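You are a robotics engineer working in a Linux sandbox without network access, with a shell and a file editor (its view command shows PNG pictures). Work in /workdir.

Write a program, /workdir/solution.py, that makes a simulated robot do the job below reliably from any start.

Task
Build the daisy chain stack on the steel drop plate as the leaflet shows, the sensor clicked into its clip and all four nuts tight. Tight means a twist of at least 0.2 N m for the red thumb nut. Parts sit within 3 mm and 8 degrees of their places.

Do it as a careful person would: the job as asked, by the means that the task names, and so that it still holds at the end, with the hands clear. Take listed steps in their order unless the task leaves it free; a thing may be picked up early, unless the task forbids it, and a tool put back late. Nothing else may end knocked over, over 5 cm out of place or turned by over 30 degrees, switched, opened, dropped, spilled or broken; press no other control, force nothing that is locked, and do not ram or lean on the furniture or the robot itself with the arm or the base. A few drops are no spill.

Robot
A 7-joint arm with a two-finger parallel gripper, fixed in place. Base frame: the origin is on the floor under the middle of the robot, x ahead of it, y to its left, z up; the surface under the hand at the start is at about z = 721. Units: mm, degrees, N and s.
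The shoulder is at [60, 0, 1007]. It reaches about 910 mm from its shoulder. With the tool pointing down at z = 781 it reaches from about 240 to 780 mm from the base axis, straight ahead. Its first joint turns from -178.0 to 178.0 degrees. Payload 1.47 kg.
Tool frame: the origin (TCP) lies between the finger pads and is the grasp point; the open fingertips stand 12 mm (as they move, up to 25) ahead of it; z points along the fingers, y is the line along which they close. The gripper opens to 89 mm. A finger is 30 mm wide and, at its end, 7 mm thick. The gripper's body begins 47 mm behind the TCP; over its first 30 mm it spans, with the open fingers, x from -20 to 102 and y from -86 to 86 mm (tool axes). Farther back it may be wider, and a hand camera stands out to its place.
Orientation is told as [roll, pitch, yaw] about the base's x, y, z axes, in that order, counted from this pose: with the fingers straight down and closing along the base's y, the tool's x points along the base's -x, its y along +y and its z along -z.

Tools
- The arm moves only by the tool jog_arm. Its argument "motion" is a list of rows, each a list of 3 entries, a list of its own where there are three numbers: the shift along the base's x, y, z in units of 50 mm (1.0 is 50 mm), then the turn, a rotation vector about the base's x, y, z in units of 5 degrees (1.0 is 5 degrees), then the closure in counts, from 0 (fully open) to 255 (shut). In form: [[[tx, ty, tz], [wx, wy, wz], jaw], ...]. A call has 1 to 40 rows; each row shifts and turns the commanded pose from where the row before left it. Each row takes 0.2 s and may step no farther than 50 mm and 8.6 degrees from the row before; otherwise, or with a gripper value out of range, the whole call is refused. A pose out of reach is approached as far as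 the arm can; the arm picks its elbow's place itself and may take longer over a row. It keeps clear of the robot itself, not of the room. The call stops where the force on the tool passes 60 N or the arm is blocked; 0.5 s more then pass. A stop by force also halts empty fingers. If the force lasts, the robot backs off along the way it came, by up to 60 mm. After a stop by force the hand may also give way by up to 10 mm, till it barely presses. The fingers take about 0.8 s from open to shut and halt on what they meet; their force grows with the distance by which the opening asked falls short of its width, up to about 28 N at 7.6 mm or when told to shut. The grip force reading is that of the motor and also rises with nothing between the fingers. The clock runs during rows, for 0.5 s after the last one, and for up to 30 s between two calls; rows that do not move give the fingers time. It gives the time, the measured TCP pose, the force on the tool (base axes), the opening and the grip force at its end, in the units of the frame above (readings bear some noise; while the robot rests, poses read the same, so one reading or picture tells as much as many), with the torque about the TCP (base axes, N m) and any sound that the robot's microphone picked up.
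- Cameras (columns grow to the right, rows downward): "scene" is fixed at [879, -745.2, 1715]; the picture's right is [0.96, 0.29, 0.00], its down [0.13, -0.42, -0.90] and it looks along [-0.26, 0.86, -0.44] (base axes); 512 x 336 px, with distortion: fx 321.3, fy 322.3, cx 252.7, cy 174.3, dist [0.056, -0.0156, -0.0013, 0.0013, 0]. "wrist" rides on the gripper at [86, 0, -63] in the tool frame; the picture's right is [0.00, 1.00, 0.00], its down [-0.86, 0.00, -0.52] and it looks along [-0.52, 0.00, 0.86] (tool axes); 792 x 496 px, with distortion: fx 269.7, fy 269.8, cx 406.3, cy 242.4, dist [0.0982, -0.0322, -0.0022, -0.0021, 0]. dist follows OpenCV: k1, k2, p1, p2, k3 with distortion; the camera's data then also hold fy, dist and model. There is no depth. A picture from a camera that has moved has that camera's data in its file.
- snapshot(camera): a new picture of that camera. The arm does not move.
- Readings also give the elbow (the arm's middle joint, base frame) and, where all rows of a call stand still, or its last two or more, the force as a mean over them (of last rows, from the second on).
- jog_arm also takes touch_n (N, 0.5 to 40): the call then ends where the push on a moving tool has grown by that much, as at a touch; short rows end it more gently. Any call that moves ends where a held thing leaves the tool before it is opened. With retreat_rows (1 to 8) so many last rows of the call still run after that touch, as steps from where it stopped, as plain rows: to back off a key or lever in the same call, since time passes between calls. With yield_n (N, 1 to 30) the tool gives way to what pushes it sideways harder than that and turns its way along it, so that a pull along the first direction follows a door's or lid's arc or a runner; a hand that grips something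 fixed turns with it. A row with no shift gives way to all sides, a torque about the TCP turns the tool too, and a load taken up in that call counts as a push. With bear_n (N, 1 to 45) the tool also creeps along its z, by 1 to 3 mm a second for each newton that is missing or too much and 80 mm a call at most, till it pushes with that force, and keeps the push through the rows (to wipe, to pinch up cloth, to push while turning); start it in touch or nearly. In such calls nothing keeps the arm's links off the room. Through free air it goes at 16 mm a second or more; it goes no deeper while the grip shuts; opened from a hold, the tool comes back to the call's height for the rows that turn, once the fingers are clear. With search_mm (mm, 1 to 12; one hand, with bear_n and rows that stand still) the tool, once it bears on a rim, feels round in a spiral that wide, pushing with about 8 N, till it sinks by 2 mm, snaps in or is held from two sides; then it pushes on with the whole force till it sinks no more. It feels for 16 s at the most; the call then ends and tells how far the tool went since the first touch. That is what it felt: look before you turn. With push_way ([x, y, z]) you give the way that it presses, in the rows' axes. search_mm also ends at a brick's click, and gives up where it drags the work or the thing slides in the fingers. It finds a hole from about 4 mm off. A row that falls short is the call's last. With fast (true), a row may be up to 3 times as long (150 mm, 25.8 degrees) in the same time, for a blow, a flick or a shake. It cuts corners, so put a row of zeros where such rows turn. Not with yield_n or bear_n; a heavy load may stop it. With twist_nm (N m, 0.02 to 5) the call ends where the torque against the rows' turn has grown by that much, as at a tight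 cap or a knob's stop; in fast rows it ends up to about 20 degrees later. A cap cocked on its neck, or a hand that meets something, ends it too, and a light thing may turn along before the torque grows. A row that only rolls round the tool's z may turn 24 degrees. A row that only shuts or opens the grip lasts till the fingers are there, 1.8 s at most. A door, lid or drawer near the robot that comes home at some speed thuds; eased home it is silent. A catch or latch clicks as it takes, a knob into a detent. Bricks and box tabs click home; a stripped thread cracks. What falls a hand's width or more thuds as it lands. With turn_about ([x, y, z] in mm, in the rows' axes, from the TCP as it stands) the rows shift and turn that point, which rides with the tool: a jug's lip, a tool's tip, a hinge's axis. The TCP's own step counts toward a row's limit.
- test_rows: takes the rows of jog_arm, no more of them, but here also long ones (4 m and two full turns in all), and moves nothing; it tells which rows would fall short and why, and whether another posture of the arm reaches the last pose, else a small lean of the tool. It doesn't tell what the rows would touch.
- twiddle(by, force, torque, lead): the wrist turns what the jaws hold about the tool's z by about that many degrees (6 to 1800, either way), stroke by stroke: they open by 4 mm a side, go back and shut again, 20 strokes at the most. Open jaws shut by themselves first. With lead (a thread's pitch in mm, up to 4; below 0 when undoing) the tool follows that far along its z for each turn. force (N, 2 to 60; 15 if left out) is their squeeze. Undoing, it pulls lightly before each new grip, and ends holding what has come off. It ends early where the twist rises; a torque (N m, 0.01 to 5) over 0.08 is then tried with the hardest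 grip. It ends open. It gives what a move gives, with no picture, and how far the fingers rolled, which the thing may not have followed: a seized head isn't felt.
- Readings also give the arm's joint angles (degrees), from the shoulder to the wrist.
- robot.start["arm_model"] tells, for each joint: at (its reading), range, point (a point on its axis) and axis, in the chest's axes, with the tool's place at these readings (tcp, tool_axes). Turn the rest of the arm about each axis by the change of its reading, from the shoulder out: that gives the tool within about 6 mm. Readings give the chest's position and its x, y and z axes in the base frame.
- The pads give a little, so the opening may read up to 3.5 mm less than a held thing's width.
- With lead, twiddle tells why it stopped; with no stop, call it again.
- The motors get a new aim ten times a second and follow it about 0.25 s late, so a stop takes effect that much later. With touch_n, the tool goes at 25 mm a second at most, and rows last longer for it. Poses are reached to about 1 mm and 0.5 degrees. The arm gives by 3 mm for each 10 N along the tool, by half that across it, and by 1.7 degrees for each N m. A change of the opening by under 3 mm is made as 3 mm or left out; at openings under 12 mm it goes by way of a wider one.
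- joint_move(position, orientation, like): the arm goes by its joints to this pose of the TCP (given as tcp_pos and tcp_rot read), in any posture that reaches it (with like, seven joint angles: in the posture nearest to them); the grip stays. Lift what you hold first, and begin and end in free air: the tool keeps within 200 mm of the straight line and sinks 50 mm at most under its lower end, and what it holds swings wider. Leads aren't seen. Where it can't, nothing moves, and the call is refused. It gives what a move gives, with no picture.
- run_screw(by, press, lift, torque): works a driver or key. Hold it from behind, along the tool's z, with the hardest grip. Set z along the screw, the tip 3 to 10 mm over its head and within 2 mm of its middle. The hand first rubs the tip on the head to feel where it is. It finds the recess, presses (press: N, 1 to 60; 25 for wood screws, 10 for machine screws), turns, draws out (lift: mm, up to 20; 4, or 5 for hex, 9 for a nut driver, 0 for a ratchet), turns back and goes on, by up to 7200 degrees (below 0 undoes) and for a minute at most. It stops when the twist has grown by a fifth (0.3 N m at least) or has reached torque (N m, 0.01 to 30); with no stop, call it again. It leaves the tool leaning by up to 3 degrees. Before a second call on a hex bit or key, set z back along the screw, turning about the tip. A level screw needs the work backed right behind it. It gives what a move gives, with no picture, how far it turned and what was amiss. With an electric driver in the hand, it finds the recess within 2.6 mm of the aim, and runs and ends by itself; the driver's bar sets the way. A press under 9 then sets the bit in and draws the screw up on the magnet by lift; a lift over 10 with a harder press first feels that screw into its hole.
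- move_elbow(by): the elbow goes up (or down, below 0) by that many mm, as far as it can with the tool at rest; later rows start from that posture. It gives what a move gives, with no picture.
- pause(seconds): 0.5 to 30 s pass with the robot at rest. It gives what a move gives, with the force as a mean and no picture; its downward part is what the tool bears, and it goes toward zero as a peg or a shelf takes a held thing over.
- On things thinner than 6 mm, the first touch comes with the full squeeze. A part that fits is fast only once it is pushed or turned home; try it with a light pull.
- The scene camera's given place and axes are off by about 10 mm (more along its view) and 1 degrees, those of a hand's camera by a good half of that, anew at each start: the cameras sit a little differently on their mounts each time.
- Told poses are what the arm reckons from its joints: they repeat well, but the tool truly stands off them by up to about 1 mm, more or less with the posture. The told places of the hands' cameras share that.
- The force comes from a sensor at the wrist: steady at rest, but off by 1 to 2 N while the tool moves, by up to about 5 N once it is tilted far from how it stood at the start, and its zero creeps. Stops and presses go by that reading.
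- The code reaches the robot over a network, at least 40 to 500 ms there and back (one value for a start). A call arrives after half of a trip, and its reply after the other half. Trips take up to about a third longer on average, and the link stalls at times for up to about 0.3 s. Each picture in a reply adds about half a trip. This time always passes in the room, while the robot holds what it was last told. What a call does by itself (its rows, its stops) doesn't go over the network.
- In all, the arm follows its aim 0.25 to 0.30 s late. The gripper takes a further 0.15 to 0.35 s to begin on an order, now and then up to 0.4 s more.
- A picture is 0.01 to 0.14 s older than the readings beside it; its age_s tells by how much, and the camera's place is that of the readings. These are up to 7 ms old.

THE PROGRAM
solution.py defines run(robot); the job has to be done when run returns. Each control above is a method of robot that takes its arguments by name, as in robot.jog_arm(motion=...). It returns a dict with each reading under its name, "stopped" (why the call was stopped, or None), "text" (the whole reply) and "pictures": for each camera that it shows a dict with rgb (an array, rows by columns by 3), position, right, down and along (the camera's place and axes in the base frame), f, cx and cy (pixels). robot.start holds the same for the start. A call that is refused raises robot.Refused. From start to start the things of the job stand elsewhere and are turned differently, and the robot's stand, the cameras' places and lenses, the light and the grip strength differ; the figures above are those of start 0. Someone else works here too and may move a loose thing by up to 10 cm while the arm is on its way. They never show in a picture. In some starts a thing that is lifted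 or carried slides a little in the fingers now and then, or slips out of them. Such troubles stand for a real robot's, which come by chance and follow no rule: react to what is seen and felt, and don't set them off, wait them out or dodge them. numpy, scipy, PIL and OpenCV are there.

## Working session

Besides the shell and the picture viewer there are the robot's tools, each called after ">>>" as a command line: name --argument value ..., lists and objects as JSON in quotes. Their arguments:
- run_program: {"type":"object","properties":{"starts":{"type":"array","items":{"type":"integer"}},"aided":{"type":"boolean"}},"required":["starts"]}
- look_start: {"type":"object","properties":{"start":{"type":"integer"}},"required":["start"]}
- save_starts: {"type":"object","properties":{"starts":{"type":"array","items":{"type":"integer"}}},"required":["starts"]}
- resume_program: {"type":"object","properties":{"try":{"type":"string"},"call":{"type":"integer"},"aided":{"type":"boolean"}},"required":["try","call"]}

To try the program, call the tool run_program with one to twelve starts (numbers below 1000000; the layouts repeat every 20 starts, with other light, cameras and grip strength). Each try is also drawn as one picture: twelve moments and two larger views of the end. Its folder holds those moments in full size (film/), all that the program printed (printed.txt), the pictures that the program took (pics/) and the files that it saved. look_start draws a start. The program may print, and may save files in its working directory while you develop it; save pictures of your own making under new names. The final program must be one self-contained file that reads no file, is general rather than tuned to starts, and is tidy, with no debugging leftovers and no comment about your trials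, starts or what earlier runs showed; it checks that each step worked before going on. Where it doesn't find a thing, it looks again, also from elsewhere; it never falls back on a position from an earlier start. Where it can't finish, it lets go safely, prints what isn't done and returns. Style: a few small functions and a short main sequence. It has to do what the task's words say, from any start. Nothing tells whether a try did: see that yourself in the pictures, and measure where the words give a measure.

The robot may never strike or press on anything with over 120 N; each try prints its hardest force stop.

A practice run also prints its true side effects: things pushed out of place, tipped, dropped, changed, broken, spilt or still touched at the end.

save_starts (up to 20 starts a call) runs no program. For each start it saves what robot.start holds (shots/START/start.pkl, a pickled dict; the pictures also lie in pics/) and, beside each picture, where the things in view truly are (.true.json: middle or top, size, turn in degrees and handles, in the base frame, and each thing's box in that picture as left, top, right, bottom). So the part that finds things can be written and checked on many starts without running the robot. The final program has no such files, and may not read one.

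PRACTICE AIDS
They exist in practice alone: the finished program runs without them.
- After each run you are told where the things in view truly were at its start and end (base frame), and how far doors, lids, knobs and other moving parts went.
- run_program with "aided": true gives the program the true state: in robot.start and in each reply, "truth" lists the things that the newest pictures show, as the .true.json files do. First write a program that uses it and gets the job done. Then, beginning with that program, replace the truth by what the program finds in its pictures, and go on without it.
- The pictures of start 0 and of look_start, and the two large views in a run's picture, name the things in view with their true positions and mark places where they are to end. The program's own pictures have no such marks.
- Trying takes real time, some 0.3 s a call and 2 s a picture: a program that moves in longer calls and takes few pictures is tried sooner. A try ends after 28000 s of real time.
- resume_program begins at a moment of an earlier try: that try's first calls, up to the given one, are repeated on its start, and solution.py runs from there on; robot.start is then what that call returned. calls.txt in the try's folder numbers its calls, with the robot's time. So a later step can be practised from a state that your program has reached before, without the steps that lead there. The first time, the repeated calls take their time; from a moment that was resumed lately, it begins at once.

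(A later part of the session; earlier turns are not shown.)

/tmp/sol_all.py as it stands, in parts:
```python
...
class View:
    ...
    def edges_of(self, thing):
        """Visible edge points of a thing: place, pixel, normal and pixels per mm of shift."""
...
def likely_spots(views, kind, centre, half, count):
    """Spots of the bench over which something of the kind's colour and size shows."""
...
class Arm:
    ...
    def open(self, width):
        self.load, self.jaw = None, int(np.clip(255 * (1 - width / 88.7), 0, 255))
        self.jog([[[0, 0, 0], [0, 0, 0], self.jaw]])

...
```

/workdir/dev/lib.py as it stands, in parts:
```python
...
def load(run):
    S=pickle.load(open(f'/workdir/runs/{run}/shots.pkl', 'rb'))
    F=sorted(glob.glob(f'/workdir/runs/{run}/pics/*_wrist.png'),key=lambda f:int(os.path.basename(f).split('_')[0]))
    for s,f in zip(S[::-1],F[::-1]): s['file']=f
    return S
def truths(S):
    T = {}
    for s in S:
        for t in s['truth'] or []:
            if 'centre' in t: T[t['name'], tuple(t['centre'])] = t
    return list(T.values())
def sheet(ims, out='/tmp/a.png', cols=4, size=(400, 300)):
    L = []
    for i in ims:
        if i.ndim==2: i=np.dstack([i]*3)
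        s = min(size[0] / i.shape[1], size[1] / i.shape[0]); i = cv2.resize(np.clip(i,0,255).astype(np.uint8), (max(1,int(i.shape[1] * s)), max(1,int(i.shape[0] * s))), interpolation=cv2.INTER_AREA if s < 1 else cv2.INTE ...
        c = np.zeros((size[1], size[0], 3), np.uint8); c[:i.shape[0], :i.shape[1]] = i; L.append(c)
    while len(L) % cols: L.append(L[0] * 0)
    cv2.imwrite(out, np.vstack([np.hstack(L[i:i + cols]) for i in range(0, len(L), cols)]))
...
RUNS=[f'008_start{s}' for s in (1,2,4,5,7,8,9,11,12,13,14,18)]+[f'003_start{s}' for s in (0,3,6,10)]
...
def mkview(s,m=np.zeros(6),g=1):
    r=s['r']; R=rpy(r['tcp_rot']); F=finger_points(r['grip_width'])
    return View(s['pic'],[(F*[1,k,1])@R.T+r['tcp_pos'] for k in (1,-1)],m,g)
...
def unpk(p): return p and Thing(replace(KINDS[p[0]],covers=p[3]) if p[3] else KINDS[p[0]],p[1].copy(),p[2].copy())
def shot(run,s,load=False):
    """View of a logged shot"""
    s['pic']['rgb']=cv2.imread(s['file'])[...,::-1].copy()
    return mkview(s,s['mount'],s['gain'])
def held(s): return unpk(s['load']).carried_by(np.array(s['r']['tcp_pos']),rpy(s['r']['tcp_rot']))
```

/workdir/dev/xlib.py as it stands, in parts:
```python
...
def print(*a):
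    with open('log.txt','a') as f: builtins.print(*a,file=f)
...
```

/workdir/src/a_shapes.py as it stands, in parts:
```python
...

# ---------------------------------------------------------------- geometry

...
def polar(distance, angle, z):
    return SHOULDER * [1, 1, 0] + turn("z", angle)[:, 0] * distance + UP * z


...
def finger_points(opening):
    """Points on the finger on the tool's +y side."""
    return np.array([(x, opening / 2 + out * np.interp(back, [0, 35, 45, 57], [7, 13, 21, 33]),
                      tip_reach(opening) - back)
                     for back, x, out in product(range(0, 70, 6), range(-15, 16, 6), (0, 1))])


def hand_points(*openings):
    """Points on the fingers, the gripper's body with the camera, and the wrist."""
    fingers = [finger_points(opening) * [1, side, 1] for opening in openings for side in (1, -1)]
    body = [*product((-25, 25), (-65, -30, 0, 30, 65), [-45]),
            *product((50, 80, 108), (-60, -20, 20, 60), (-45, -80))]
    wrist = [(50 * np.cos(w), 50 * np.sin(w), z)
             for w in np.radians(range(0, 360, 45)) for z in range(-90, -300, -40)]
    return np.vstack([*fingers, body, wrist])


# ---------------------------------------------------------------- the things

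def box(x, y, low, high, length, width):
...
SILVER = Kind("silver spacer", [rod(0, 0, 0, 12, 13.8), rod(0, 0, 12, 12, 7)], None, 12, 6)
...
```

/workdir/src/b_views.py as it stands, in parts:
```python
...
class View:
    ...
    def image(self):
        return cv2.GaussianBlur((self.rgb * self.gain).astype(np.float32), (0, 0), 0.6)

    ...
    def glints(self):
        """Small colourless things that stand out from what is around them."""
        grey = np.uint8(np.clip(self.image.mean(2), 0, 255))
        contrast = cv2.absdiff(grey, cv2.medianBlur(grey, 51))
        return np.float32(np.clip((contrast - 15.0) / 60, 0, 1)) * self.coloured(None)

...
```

View /tmp/a.png

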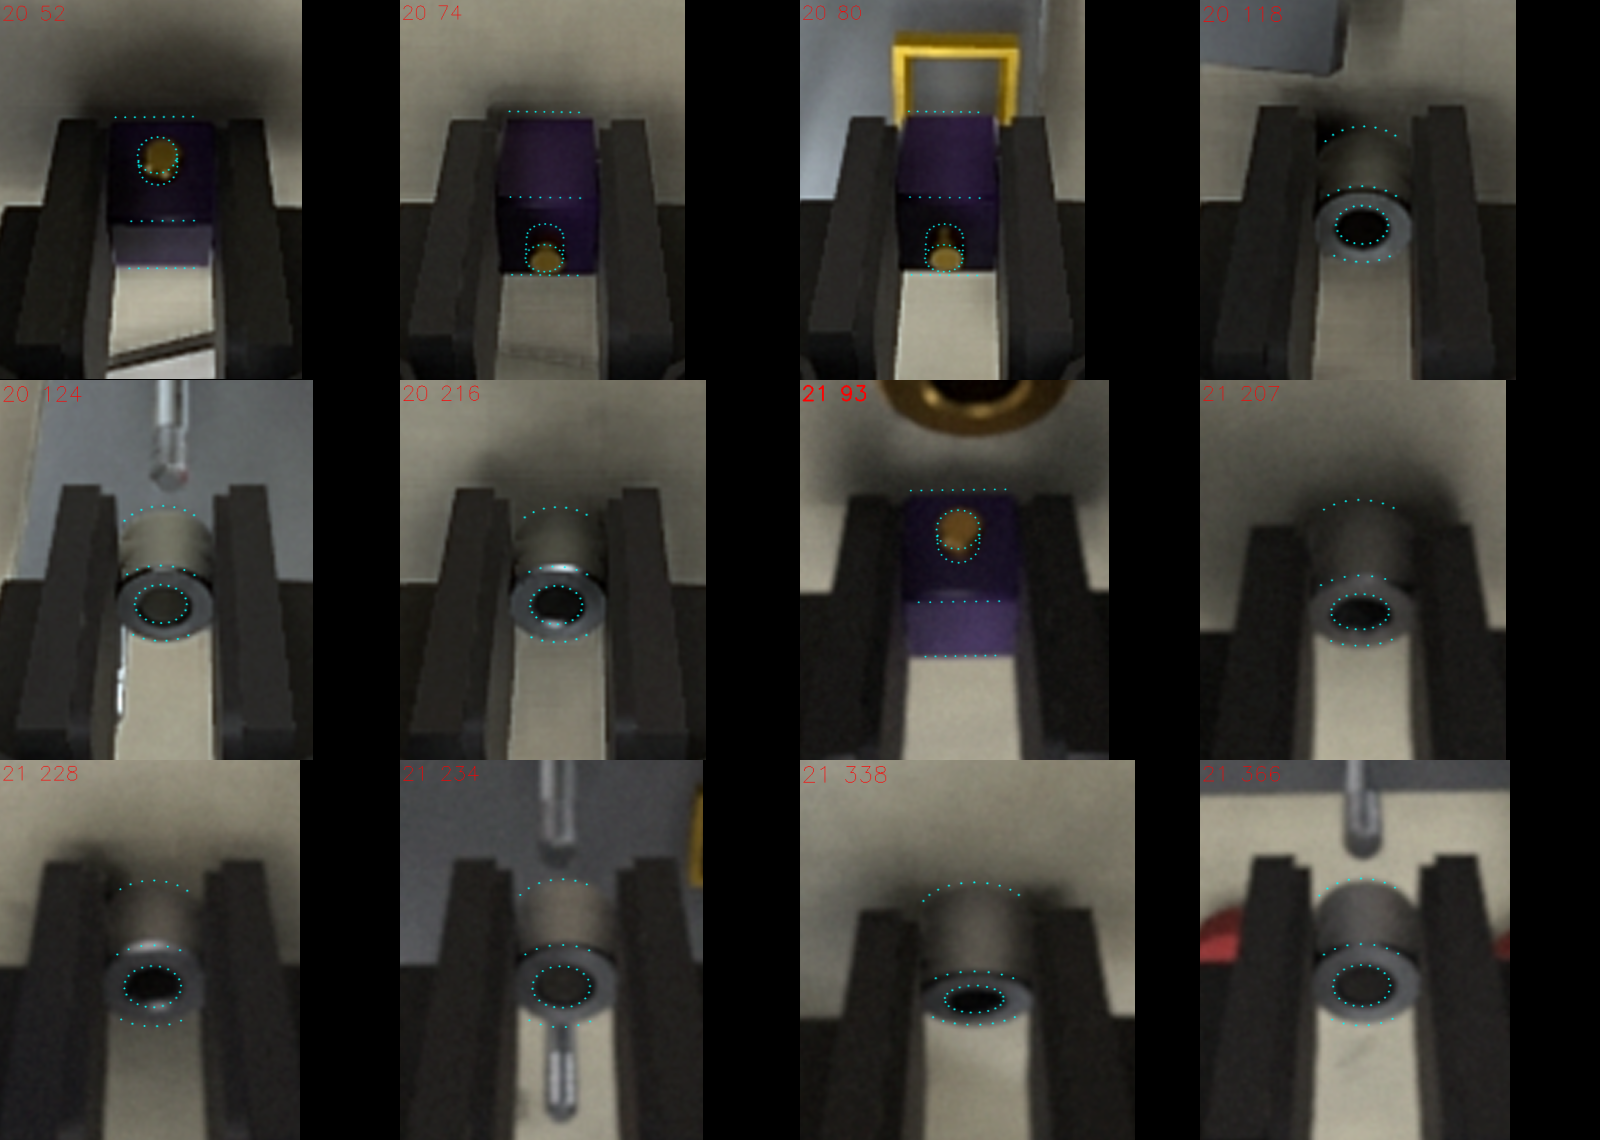

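```bash
cd /workdir; awk '$1>=390 && $1<=402' runs/009_start22/log.txt | cut -c1-230; echo; awk '$1>=38 && $1<=96' runs/009_start21/log.txt | cut -c1-220; cat runs/009_start22/printed.txt | tail -5
```

```text
390 466 fetch.pick.open  [307.1, 256.4, 841.9] [-0.2, 0.0, -128.7] F [0.3, 0.0, -0.4] Tz 0.01 w 32.0 J3,7 34 -13   
391 467 fetch.pick.travel.move  [273.0, 285.7, 841.8] [0.0, 0.0, -123.0] F [0.3, 0.4, -0.6] Tz 0.01 w 32.0 J3,7 38 -12   
392 469 fetch.pick.travel.move  [273.1, 285.3, 786.4] [-0.1, 0.0, -123.1] F [-0.2, 0.3, -0.7] Tz 0.0 w 32.0 J3,7 39 -4   
393 469   > fetch.pick.rate sensor [279.05 293.6  734.35] yaw -138.1 tilt 89.6/-125 s=0.56 loc [-103.29 -134.68    7.65]
394 472 fetch.pick.move {'touch_n': 4} [273.1, 285.7, 758.5] [-0.1, 0.0, -123.1] F [0.2, 0.4, -0.7] Tz 0.01 w 32.0 J3,7 37 4   
395 473 fetch.pick.shut.open  [272.9, 285.6, 758.4] [-0.1, 0.0, -123.1] F [0.5, 0.5, -0.7] Tz 0.01 w 15.8 J3,7 37 4   
396 473    TRUE held off [ 1.48  0.45 -0.57] tilt 90
396 473   > fetch.pick.see_load [-3.39  0.02  3.52] lean -93.8 vs load sensor [ 6.65  0.42 26.7 ] yaw -19.2 tilt 86.2/-178 s=0.40
397 475 fetch.pick.rise.move  [272.7, 286.1, 842.2] [-0.1, 0.0, -123.1] F [0.3, 0.1, -0.6] Tz 0.0 w 0.0 J3,7 38 -12 foot [-104.19 -134.62   91.44]  STOP stopped in row 4: the held thing left the tool
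397 475 MISHAP fetch.pick.rise.move the sensor is not in the fingers
397 475 MISHAP  the sensor is not in the fingers
398 476 recover.let_go.open  [272.8, 286.1, 842.2] [-0.1, 0.0, -123.1] F [0.2, 0.3, -0.9] Tz 0.0 w 11.9 J3,7 38 -12   
398 476 END real 528

38 88   > .touch_plate z 713.10 mount [ 0.33  3.42  1.19 -0.32  0.01  0.38]
39 90 raise_elbow {'by': 200} [384.4, 461.8, 828.5] [-0.2, -0.1, -126.8] F [-0.5, -0.1, -0.8] Tz 0.0 w 19.2 J3,7 26 12   
41 94 fetch.locate.look_at.travel.move  [427.0, 547.9, 828.5] [-0.3, 55.1, -42.5] F [-1.9, 1.1, 1.0] Tz -0.04 w 19.2 J3,7 67 -92   
43 98 fetch.locate.look_at.travel.move  [496.7, 493.7, 827.7] [-0.2, 54.9, -42.4] F [-2.2, 0.8, 0.6] Tz -0.09 w 19.2 J3,7 66 -97   
44 98   > fetch.locate.find sensor: 
44 98   > fetch.locate.find sensor: 
45 101 fetch.locate.sweep.open  [497.0, 493.5, 827.8] [-0.1, 54.9, -42.4] F [-2.1, 0.7, 0.5] Tz -0.11 w 88.8 J3,7 66 -97   
46 104 fetch.locate.sweep.go_home  [358.1, 336.6, 1000.2] [0.0, 0.2, -131.5] F [-0.3, 0.4, -1.2] Tz 0.01 w 88.8 J3,7 8 -1   
47 107 fetch.locate.sweep.view_from.move  [60.2, 333.9, 946.3] [0.1, 14.9, -90.1] F [-0.6, 0.6, -0.8] Tz -0.01 w 88.8 J3,7 22 -15   
49 110 fetch.locate.sweep.view_from.move  [200.2, 302.0, 946.7] [0.1, 14.8, -114.9] F [-0.9, 0.7, -0.8] Tz -0.03 w 88.8 J3,7 14 -10   
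51 113 fetch.locate.sweep.view_from.move  [314.4, 213.6, 946.6] [-0.4, 14.8, -139.9] F [-0.5, 1.1, -0.9] Tz -0.04 w 88.8 J3,7 5 -5   
53 115 fetch.locate.sweep.view_from.move  [381.8, 85.5, 946.9] [-0.1, 14.8, -164.9] F [-1.0, 0.8, -1.1] Tz -0.04 w 88.8 J3,7 -2 1   
55 118 fetch.locate.sweep.view_from.move  [389.3, -57.5, 947.3] [-0.3, 14.9, 170.3] F [-0.6, 0.8, -1.1] Tz -0.02 w 88.8 J3,7 -9 5   
57 122 fetch.locate.sweep.view_from.move  [657.3, -0.7, 962.7] [0.2, 29.8, -179.9] F [-1.2, 0.8, -1.0] Tz -0.08 w 88.8 J3,7 -6 -1   
59 125 fetch.locate.sweep.view_from.move  [613.5, 223.7, 962.0] [0.1, 29.8, -157.8] F [-0.9, 0.7, -1.2] Tz -0.06 w 88.8 J3,7 4 1   
61 128 fetch.locate.sweep.view_from.move  [489.9, 414.2, 963.0] [0.1, 29.8, -135.9] F [-1.6, 1.2, -1.0] Tz -0.16 w 88.8 J3,7 15 3   
63 131 fetch.locate.sweep.view_from.move  [302.8, 545.3, 963.4] [0.0, 30.2, -113.6] F [-1.9, 1.2, -0.6] Tz -0.17 w 88.8 J3,7 26 5   
65 134 fetch.locate.sweep.view_from.move  [81.1, 596.3, 962.7] [0.2, 29.7, -91.8] F [-2.0, 1.0, -0.6] Tz -0.15 w 88.8 J3,7 36 9   
66 134   > fetch.locate.take_stock.find sensor: sensor [443.62 538.91 721.28] yaw 35.5 tilt 89.5/-45 s=0.55
68 140 fetch.locate.look_at.travel.move  [425.5, 547.0, 828.9] [0.0, 55.0, -44.5] F [-2.0, 1.0, 0.3] Tz -0.07 w 88.8 J3,7 57 -98   
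70 143 fetch.locate.look_at.travel.move  [496.4, 491.6, 828.1] [0.0, 55.0, -44.5] F [-2.2, 1.2, 0.4] Tz -0.07 w 88.8 J3,7 56 -102   
71 143   > fetch.locate.find sensor: sensor [444.23 539.18 720.44] yaw -55.2 tilt 88.0/-45 s=0.55
73 146 fetch.pick.open  [496.4, 491.6, 828.1] [0.0, 54.9, -44.5] F [-2.1, 1.2, 0.6] Tz -0.07 w 32.0 J3,7 56 -102   
74 148 fetch.pick.travel.move  [462.7, 521.2, 828.3] [-0.1, 54.9, -44.5] F [-2.0, 1.1, 0.4] Tz -0.06 w 32.0 J3,7 56 -100   
75 150 fetch.pick.travel.move  [462.4, 521.6, 769.2] [0.1, 55.0, -44.4] F [-2.1, 1.5, 0.5] Tz -0.03 w 32.0 J3,7 54 -104   
76 150   > fetch.pick.rate sensor [444.63 539.59 720.44] yaw -54.9 tilt 88.0/-44 s=0.43 loc [-24.22  98.87   7.34]
77 153 fetch.pick.move {'touch_n': 4} [462.1, 521.5, 752.4] [-0.3, 54.8, -44.8] F [-3.1, 1.8, 1.1] Tz -0.15 w 32.0 J3,7 53 -104   STOP stopped in row 8: touch
77 153 MISHAP fetch.pick something is in the fingers' way
78 154 recover.let_go.open  [462.5, 521.4, 752.4] [-0.3, 54.8, -44.9] F [-2.5, 1.2, 0.9] Tz -0.08 w 44.0 J3,7 53 -104   
79 156 recover.let_go.rise.move  [462.3, 520.9, 827.7] [-0.3, 54.8, -44.9] F [-2.2, 1.3, -0.1] Tz -0.05 w 44.0 J3,7 56 -100   
80 158 raise_elbow {'by': 200} [463.0, 521.1, 828.4] [-0.1, 54.9, -44.8] F [-2.1, 1.2, 0.7] Tz -0.06 w 44.0 J3,7 24 -116   
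82 160 fetch.locate.look_at.travel.move  [426.7, 546.9, 828.0] [-0.2, 54.8, -44.4] F [-2.1, 1.1, 0.4] Tz -0.08 w 44.0 J3,7 26 -116   
84 162 fetch.locate.look_at.travel.move  [497.1, 492.9, 828.1] [-0.2, 54.9, -44.4] F [-2.1, 1.1, 0.5] Tz -0.08 w 44.0 J3,7 24 -116   
85 162   > fetch.locate.find sensor: sensor [444.76 539.27 720.22] yaw -40.8 tilt 87.4/-45 s=0.57
87 165 fetch.pick.open  [497.7, 492.4, 828.0] [-0.2, 54.8, -44.4] F [-1.8, 1.0, 0.3] Tz -0.06 w 32.0 J3,7 24 -116   
88 171 fetch.pick.travel.move  [456.8, 524.9, 827.9] [-0.3, -20.4, 135.2] F [-0.5, 0.4, -0.4] Tz 0.01 w 32.0 J3,7 -31 69   
89 173 fetch.pick.travel.move  [457.6, 527.0, 771.9] [0.3, -20.1, 135.2] F [-0.5, 0.7, -0.5] Tz 0.02 w 32.0 J3,7 -28 67   
90 173   > fetch.pick.rate sensor [443.35 540.03 720.22] yaw -40.5 tilt 87.4/-44 s=0.56 loc [-25.47  98.35   7.12]
91 176 fetch.pick.move {'touch_n': 4} [457.1, 527.3, 743.9] [0.3, -20.1, 135.1] F [-0.7, 0.8, -0.5] Tz 0.02 w 32.0 J3,7 -27 66   
92 178 fetch.pick.shut.open  [456.9, 527.2, 743.5] [0.3, -20.1, 135.1] F [-0.8, 0.6, -0.4] Tz 0.01 w 16.0 J3,7 -27 66   
93 178    TRUE held off [ 1.11 -0.06 -0.64] tilt 90
93 178   > fetch.pick.see_load [-6.23  0.26  6.52] lean 74.1 vs load sensor [-16.26   0.35  33.45] yaw -1.3 tilt 105.9/-0 s=0.47
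94 181 fetch.pick.rise.move  [456.6, 527.6, 828.7] [0.0, -20.1, 135.2] F [-0.6, 0.8, -0.8] Tz 0.01 w 16.0 J3,7 -30 70 foot [-25.98  98.81  92.36]  
95 181    TRUE held off [ 0.32  0.12 -0.14] tilt 90
95 181   > fetch.check_load.see_load [-6.64  0.35  6.42] lean 74.4 vs load sensor [-16.69   0.46  33.3 ] yaw -1.8 tilt 105.6/-1 s=0.45
Stopped: the sensor is not in the fingers. Not fitted: sensor, silver spacer, silver spacer, silver spacer, silver spacer, green board, brass spacer, brass spacer, brass spacer, brass spacer, blue board, thumb nut, thumb nut, thumb nut, thumb nut
```

```bash
cd /workdir; cat > dev/P.py <<'E'
# python dev/P.py run n n n ... : whole pictures with plate / load outlines
exec(open('/workdir/dev/lib.py').read())
run=sys.argv[1]; ns=list(map(int,sys.argv[2:])); ims=[]
for s in load(run):
    if s['n'] in ns:
        v=shot(run,s); im=np.clip(v.rgb*v.gain,0,255).astype(np.uint8)[...,::-1].copy()
        if os.environ.get('O'):
          for o in [unpk(s['plate']), s['load'] and held(s)]:
            if o:
                for u in v.edges_of(o)[1]: cv2.circle(im,tuple(int(a) for a in u*16),8,(255,255,0),-1,cv2.LINE_AA,4)
        cv2.putText(im,str(s['n']),(5,25),0,.8,(0,0,255),2); ims.append(im)
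sheet(ims,cols=min(len(ims),2 if len(ims)<=4 else 3),size=(792,496) if len(ims)<=4 else (560,350))
E
python dev/P.py 009_start21 42 44 69 76; cat runs/009_start21/calls.txt | sed -n 77,78p
```

```text
77 152.8 s jog_arm
78 154.3 s jog_arm
```

View /tmp/a.png

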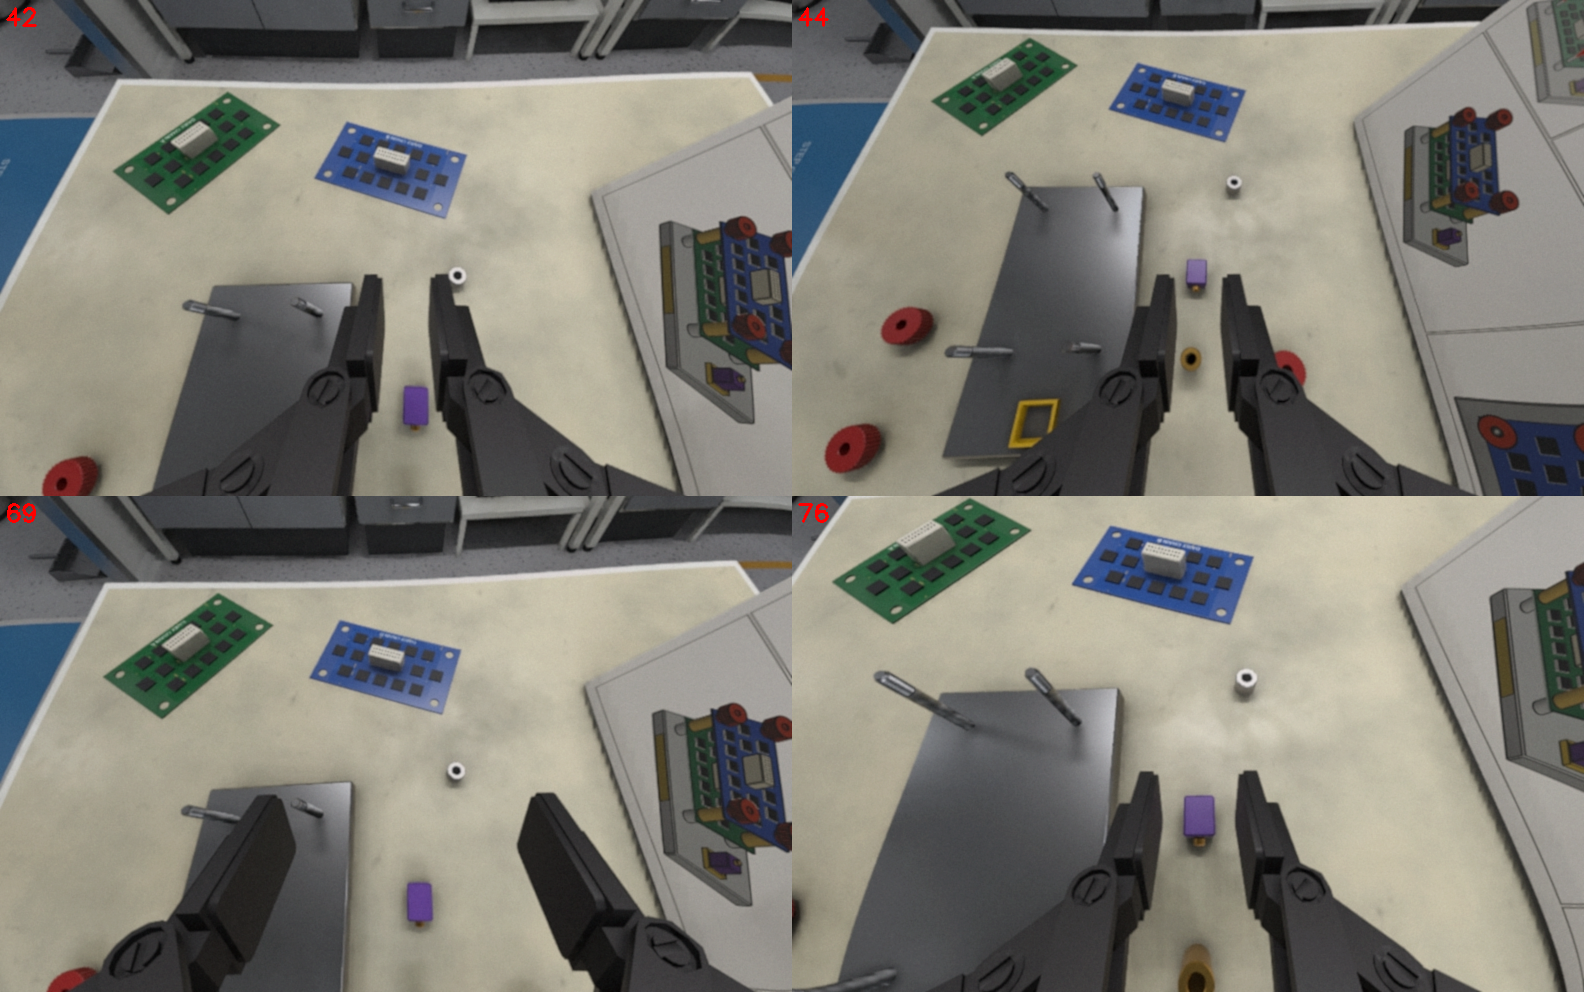

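>>> save_starts --starts '[100,101,102,103,104,105,106,107,108,109,110,111,112,113,114,115,116,117,118,119]'

```text
shots/100: start.pkl, pics/000_scene.true.json, pics/000_wrist.true.json
shots/101: start.pkl, pics/000_scene.true.json, pics/000_wrist.true.json
shots/102: start.pkl, pics/000_scene.true.json, pics/000_wrist.true.json
shots/103: start.pkl, pics/000_scene.true.json, pics/000_wrist.true.json
shots/104: start.pkl, pics/000_scene.true.json, pics/000_wrist.true.json
shots/105: start.pkl, pics/000_scene.true.json, pics/000_wrist.true.json
shots/106: start.pkl, pics/000_scene.true.json, pics/000_wrist.true.json
shots/107: start.pkl, pics/000_scene.true.json, pics/000_wrist.true.json
shots/108: start.pkl, pics/000_scene.true.json, pics/000_wrist.true.json
shots/109: start.pkl, pics/000_scene.true.json, pics/000_wrist.true.json
shots/110: start.pkl, pics/000_scene.true.json, pics/000_wrist.true.json
shots/111: start.pkl, pics/000_scene.true.json, pics/000_wrist.true.json
shots/112: start.pkl, pics/000_scene.true.json, pics/000_wrist.true.json
shots/113: start.pkl, pics/000_scene.true.json, pics/000_wrist.true.json
shots/114: start.pkl, pics/000_scene.true.json, pics/000_wrist.true.json
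shots/115: start.pkl, pics/000_scene.true.json, pics/000_wrist.true.json
shots/116: start.pkl, pics/000_scene.true.json, pics/000_wrist.true.json
shots/117: start.pkl, pics/000_scene.true.json, pics/000_wrist.true.json
shots/118: start.pkl, pics/000_scene.true.json, pics/000_wrist.true.json
shots/119: start.pkl, pics/000_scene.true.json, pics/000_wrist.true.json
```

```bash
cd /workdir; cat /tmp/s5.py; W=170 dev/L 009_start20 80 103
```

```text
exec(open('/workdir/dev/lib.py').read())
C=pickle.load(open('/tmp/cal.pkl','rb')); ims=[]; C2={}
GOOD=.1
for run in RUNS:
    S=load(run); T=truths(S[:15]); m,z,g=C[run]
    V=[mkview(s,m,g) for s in S if s['name'] in ('survey','orbit')]
    out=run[4:]; t0=time.time(); big=[]
    for n,k in KN.items():
        F=find(V,k,polar(480,45,z),560,{SILVER:80,BRASS:14,NUT:10}.get(k,3)) if k is not PLATE else [find_plate(V,polar(480,45,z),560)]
        if k in (PLATE,*BOARDS): big.append(F[0])
        tt=[t for t in T if t['name']==n]; sc=[]
        for t in tt:
            f=[f for f in F if np.linalg.norm(f.middle-t['centre'])<6 and (k in(SILVER,BRASS,NUT) or abs(wrap(heading(f.axes[:,2 if k is SENSOR else 0])-t['yaw']))<10)]
            sc.append(int(f[0].score*100) if f else 0)
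            if f: F.remove(f[0])
        out+=f' | {k.name[:3]} {min(sc)}/{int(F[0].score*100) if F else "-"}'
    z0=[t for t in T if 'drop' in t['name']][0]['foot_top_z'][0]
    m=m.copy(); fit(V,big,[3,3,3,0,0,2],(3,2,2,2,2),m)
    print(out,f'{time.time()-t0:.0f}s',m-C[run][0],np.array([b.foot[2]-z0 for b in big]),flush=True)
    C2[run]=m,np.median([b.foot[2] for b in big]),g
pickle.dump(C2,open('/tmp/cal2.pkl','wb'))
80 121 TRUE held off [0.67 0.8 -0.34] tilt 0
80 121 > line_up.check_load.see_load [-5.56 0.31 5.41] lean -4.5 vs load sensor [-4.85 0.34 39.31] yaw 0.9 tilt 175.5/-178 s=0.41
81 122 line_up [417.7 334.4 782.1] [0.0 0.1 -131.8] F [0.3 0.2 -0.5] Tz 0.02 w 16.1 J37 14 1 foot [78.38 0.91 26.76] 
82 123 line_up [417.6 334.2 779.3] [0.0 0.1 -131.8] F [0.0 0.0 -0.5] Tz 0.01 w 16.1 J37 14 1 foot [78.44 0.7 23.96] 
82 123 > line_up steel [359.53 386.93 721.4 ] yaw -42.9 tilt 0.0/-24 s=0.48
83 125 feel {touch_n: 3} [417.9 333.7 772.9] [0.0 0.1 -131.9] F [-0.1 -0.5 0.0] Tz 0.01 w 16.1 J37 14 2 foot [79. 0.53 17.56] STOP stopped in row 8: touch
84 126 feel {touch_n: 20} [417.7 333.5 772.5] [0.1 0.0 -131.9] F [-0.6 -1.1 1.6] Tz -0.01 w 16.1 J37 14 2 foot [79.05 0.19 17.16] 
85 128 feel {touch_n: 20} [417.1 333.1 769.8] [0.0 -0.2 -131.9] F [-2.2 -2.4 2.1] Tz -0.02 w 16.1 J37 14 2 foot [78.83 -0.63 14.47] 
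86 129 feel {touch_n: 20} [417.1 333.1 769.8] [0.0 -0.1 -131.9] F [-2.7 -1.6 3.7] Tz -0.02 w 16.1 J37 14 2 foot [78.82 -0.57 14.47] 
87 130 feel {touch_n: 20} [417.1 333.1 769.8] [0.0 -0.1 -131.9] F [-4.3 -3.1 8.0] Tz -0.03 w 16.1 J37 14 2 foot [78.82 -0.57 14.47] 
88 131 feel {touch_n: 20} [417.1 333.2 769.8] [0.1 -0.2 -132.0] F [-5.0 -5.1 10.6] Tz -0.05 w 16.1 J37 14 2 foot [78.82 -0.55 14.47] 
89 132 feel {touch_n: 20} [417.1 333.2 769.7] [0.1 -0.2 -132.0] F [-6.3 -6.3 14.7] Tz -0.07 w 16.1 J37 14 2 foot [78.82 -0.55 14.37] 
90 133 feel {touch_n: 20} [417.1 333.1 769.7] [0.0 -0.2 -132.0] F [-7.7 -6.6 18.7] Tz -0.06 w 16.1 J37 14 2 foot [78.82 -0.63 14.37] 
91 134 feel {touch_n: 20} [418.0 334.1 769.7] [0.1 0.0 -132.0] F [-6.4 -5.8 19.6] Tz -0.05 w 16.1 J37 14 2 foot [78.86 0.84 14.36] 
92 135 feel {touch_n: 20} [418.0 334.1 769.7] [0.1 0.0 -132.0] F [-8.3 -7.4 24.1] Tz -0.08 w 16.1 J37 14 2 foot [78.86 0.84 14.36] 
93 136 feel {touch_n: 20} [418.0 334.1 769.7] [0.1 0.0 -132.1] F [-9.1 -8.5 26.1] Tz -0.08 w 16.1 J37 14 2 foot [78.86 0.84 14.36] 
94 137 feel {touch_n: 20} [418.0 334.2 769.6] [0.1 -0.1 -132.1] F [-10.6 -9.7 30.3] Tz -0.1 w 16.1 J37 14 2 foot [78.79 0.85 14.27] 
95 138 feel {touch_n: 20} [418.1 334.3 769.4] [0.2 -0.1 -132.1] F [-11.3 -10.0 32.1] Tz -0.11 w 16.1 J37 14 2 foot [78.86 0.99 14.07] 
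96 139 feel {touch_n: 20} [418.9 334.7 767.9] [0.1 0.3 -131.9] F [-9.8 -8.9 30.9] Tz -0.02 w 16.1 J37 14 2 foot [79.11 2.07 12.56] HEARD snap 
97 140 feel {touch_n: 40} [418.9 334.7 767.9] [0.0 0.3 -131.9] F [-3.0 -2.3 11.8] Tz -0.02 w 16.1 J37 14 2 foot [79.05 2.07 12.56] 
98 142 feel {touch_n: 2} [418.9 334.7 767.9] [0.0 0.3 -131.9] F [-0.6 -0.1 5.4] Tz -0.02 w 16.1 J37 14 2 foot [79.05 2.07 12.56] 
99 144 let_go.open [418.9 334.7 767.8] [0.0 0.3 -131.9] F [0.2 0.4 -0.2] Tz 0.0 w 28.1 J37 14 2 
101 147 is_seated.open [417.8 333.9 835.1] [0.0 0.3 -131.9] F [0.0 0.1 -0.4] Tz 0.0 w 88.9 J37 16 -1 
```

```bash
cd /workdir; python - <<'E'
import json,numpy as np
def L(s):
    T={}
    for c in ('scene','wrist'):
        d=json.load(open(f'shots/{s}/pics/000_{c}.true.json'))
        d=d if isinstance(d,list) else d.get('things') or list(d.values())[0]
        for t in d:
            if 'centre' in t: T[t['name'],tuple(t['centre'])]=t
    return list(T.values())
for s in range(100,120):
    A,B=L(s),L(s-100)
    def f(T): return [(t['name'][:9],t.get('tilt'),t.get('yaw')) for t in T if t.get('tilt',0)>2 and any(k in t['name'] for k in('spacer','nut','sensor','board'))]
    d=[min(np.linalg.norm(np.subtract(a['centre'],b['centre'])[:2]) for b in B if b['name']==a['name']) for a in A if 'sensor' in a['name'] or 'drop' in a['name']]
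    print(s,f(A),'|',f(B),np.round(d))
print(sorted({t['name'] for t in L(100)}))
E
```

```text
100 [('purple sh', 90, -177.0)] | [('purple sh', 90, -177.0)] [0. 0.]
101 [('purple sh', 90, -45.0)] | [('purple sh', 90, -45.0)] [0.]
102 [('purple sh', 90, -117.0)] | [('purple sh', 90, -117.0)] [0. 0.]
103 [('red thumb', 4, 71.0)] | [('red thumb', 4, 71.0), ('purple sh', 90, -167.0)] [1.]
104 [('purple sh', 90, 70.0)] | [('purple sh', 90, 70.0)] [0. 0.]
105 [('purple sh', 90, 1.0)] | [('purple sh', 90, 1.0)] [0. 0.]Traceback (most recent call last):
  File "<stdin>", line 13, in <module>
ValueError: min() iterable argument is empty
```

```bash
cd /workdir; python - <<'E'
import json,numpy as np
def L(s):
    T={}
    for c in ('scene','wrist'):
        d=json.load(open(f'shots/{s}/pics/000_{c}.true.json'))
        d=d if isinstance(d,list) else d.get('things') or list(d.values())[0]
        for t in d:
            if 'centre' in t: T[t['name'],tuple(t['centre'])]=t
    return list(T.values())
for s in range(106,120):
    A,B=L(s),L(s-100)
    def f(T): return [(t['name'][:5],t.get('tilt'),t.get('yaw')) for t in T if t.get('tilt',0)>2 and any(k in t['name'] for k in('spacer','nut','sensor','board'))]
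    print(s,f(A),'|',f(B))
print(sorted({t['name'] for t in L(100)}))
E
grep -l "" runs/009_start22/printed.txt; ls runs | tr '\n' ' '
```

```text
106 [('purpl', 90, 24.0)] | [('purpl', 90, 24.0)]
107 [('purpl', 90, -173.0)] | [('purpl', 90, -173.0)]
108 [('purpl', 90, 154.0)] | [('purpl', 90, 154.0)]
109 [('purpl', 90, -156.0)] | [('purpl', 90, -156.0)]
110 [('red t', 3, -14.0), ('purpl', 90, 47.0)] | [('purpl', 90, 47.0)]
111 [('purpl', 90, 148.0)] | [('purpl', 90, 148.0)]
112 [('red t', 4, 112.0), ('purpl', 90, -175.0)] | [('red t', 4, 112.0), ('purpl', 90, -175.0)]
113 [('purpl', 90, -141.0)] | [('purpl', 90, -141.0)]
114 [('red t', 90, -44.0), ('purpl', 90, -180.0)] | [('red t', 41, -34.0), ('purpl', 90, -180.0)]
115 [('purpl', 90, -108.0)] | []
116 [('purpl', 90, -69.0)] | [('purpl', 90, -69.0)]
117 [('purpl', 90, 134.0)] | []
118 [('purpl', 90, 58.0)] | [('purpl', 90, 58.0)]
119 [('red t', 4, 96.0), ('purpl', 90, -46.0)] | [('red t', 4, 97.0), ('purpl', 90, -46.0)]
['blue daisy chain board', 'green daisy chain board', 'long brass spacer', 'purple shock sensor', 'red thumb nut', 'short silver spacer', 'steel drop plate']
runs/009_start22/printed.txt
002_start0 003_start0 003_start10 003_start3 003_start6 004_start0 005_start0 006_start0 007_start0 007_start4 008_start1 008_start11 008_start12 008_start13 008_start14 008_start18 008_start2 008_start4 008_start5 008_start7 008_start8 008_start9 009_start20 009_start21 009_start22 
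```

```bash
cd /workdir; cat > dev/ed.py <<'E'
def ed(f, *pairs):
    p='/workdir/'+f; s=open(p).read()
    for a,b in zip(pairs[::2],pairs[1::2]):
        if isinstance(a,tuple):
            i=s.index(a[0]); j=s.index(a[1],i+1) if a[1] else len(s); s=s[:i]+b+s[j:]
        else:
            assert s.count(a)==1,(s.count(a),a); s=s.replace(a,b)
    open(p,'w').write(s)
E
python - <<'E'
exec(open('dev/ed.py').read())
ed('src/a_shapes.py',
('def hand_points','# ------'),'''def hand_points(*openings):
    """Points on the fingers, the gripper's body, the camera and the wrist."""
    fingers = [finger_points(opening) * [1, side, 1] for opening in openings for side in (1, -1)]
    body = [(x, y * np.interp(-z, [40, 60], [62, 84]), z)
            for x, y, z in product((-20, 20), np.linspace(-1, 1, 15), range(-40, -130, -12))]
    camera = [*product(range(40, 111, 14), range(-60, 61, 15), [-45])]
    wrist = [(50 * np.cos(w), 50 * np.sin(w), z)
             for w in np.radians(range(0, 360, 45)) for z in range(-90, -300, -40)]
    return np.vstack([*fingers, body, camera, wrist])


''')
ed('src/b_views.py',
'''        grey = np.uint8(np.clip(self.image.mean(2), 0, 255))
''','''        grey = np.uint8(np.clip(110 * np.log1p(self.image.mean(2) / 30), 0, 255))
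''','np.clip((contrast - 15.0) / 60, 0, 1)','np.clip((contrast - 10.0) / 40, 0, 1)')
E
cat > /tmp/s6.py <<'E'
exec(open('/workdir/dev/lib.py').read())
C=pickle.load(open('/tmp/cal2.pkl','rb'))
for run in RUNS:
    S=load(run); T=truths(S[:15]); m,z,g=C[run]
    V=[mkview(s,m,g) for s in S if s['name'] in ('survey','orbit')]
    out=[]
    for W in (V,V[:10]):
        P=likely_spots(W,SILVER,polar(480,45,z),560,400)
        out.append([int(np.argmax(np.linalg.norm((P-t['centre'])[:,:2],axis=1)<9)) if (np.linalg.norm((P-t['centre'])[:,:2],axis=1)<9).any() else -1 for t in T if 'silver' in t['name']])
    print(run,out,flush=True)
E
python /tmp/s6.py
```

```text
008_start1 [[0, 7, 5, 1], [0, 20, 8, 6]]
008_start2 [[14, 7, 38, 37], [21, 9, 23, 16]]
008_start4 [[7, 11, 2, 15], [6, 12, 2, 14]]
008_start5 [[0, 10, 9, 1], [1, 6, 9, 10]]
008_start7 [[21, 11, 1, 12], [14, 16, 1, 17]]
008_start8 [[15, 21, 2, 13], [37, 27, 10, 18]]
008_start9 [[7, 29, 16, 5], [9, 30, 15, -1]]
008_start11 [[43, 16, 17, 33], [28, 44, 33, 36]]
008_start12 [[35, 23, 29, 24], [28, 23, 36, 19]]
008_start13 [[5, 16, 11, 1], [0, 25, 11, 4]]
008_start14 [[22, 31, 9, 26], [15, 14, 18, 29]]
008_start18 [[26, 2, 35, 53], [54, 7, 31, 26]]
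003_start0 [[7, 25, 21, 32], [16, 27, 18, 25]]
003_start3 [[37, 2, 9, 6], [66, 4, 22, 20]]
003_start6 [[14, 1, 6, 9], [12, 5, 6, 10]]
003_start10 [[1, 3, 4, 7], [4, 6, 7, 14]]
```

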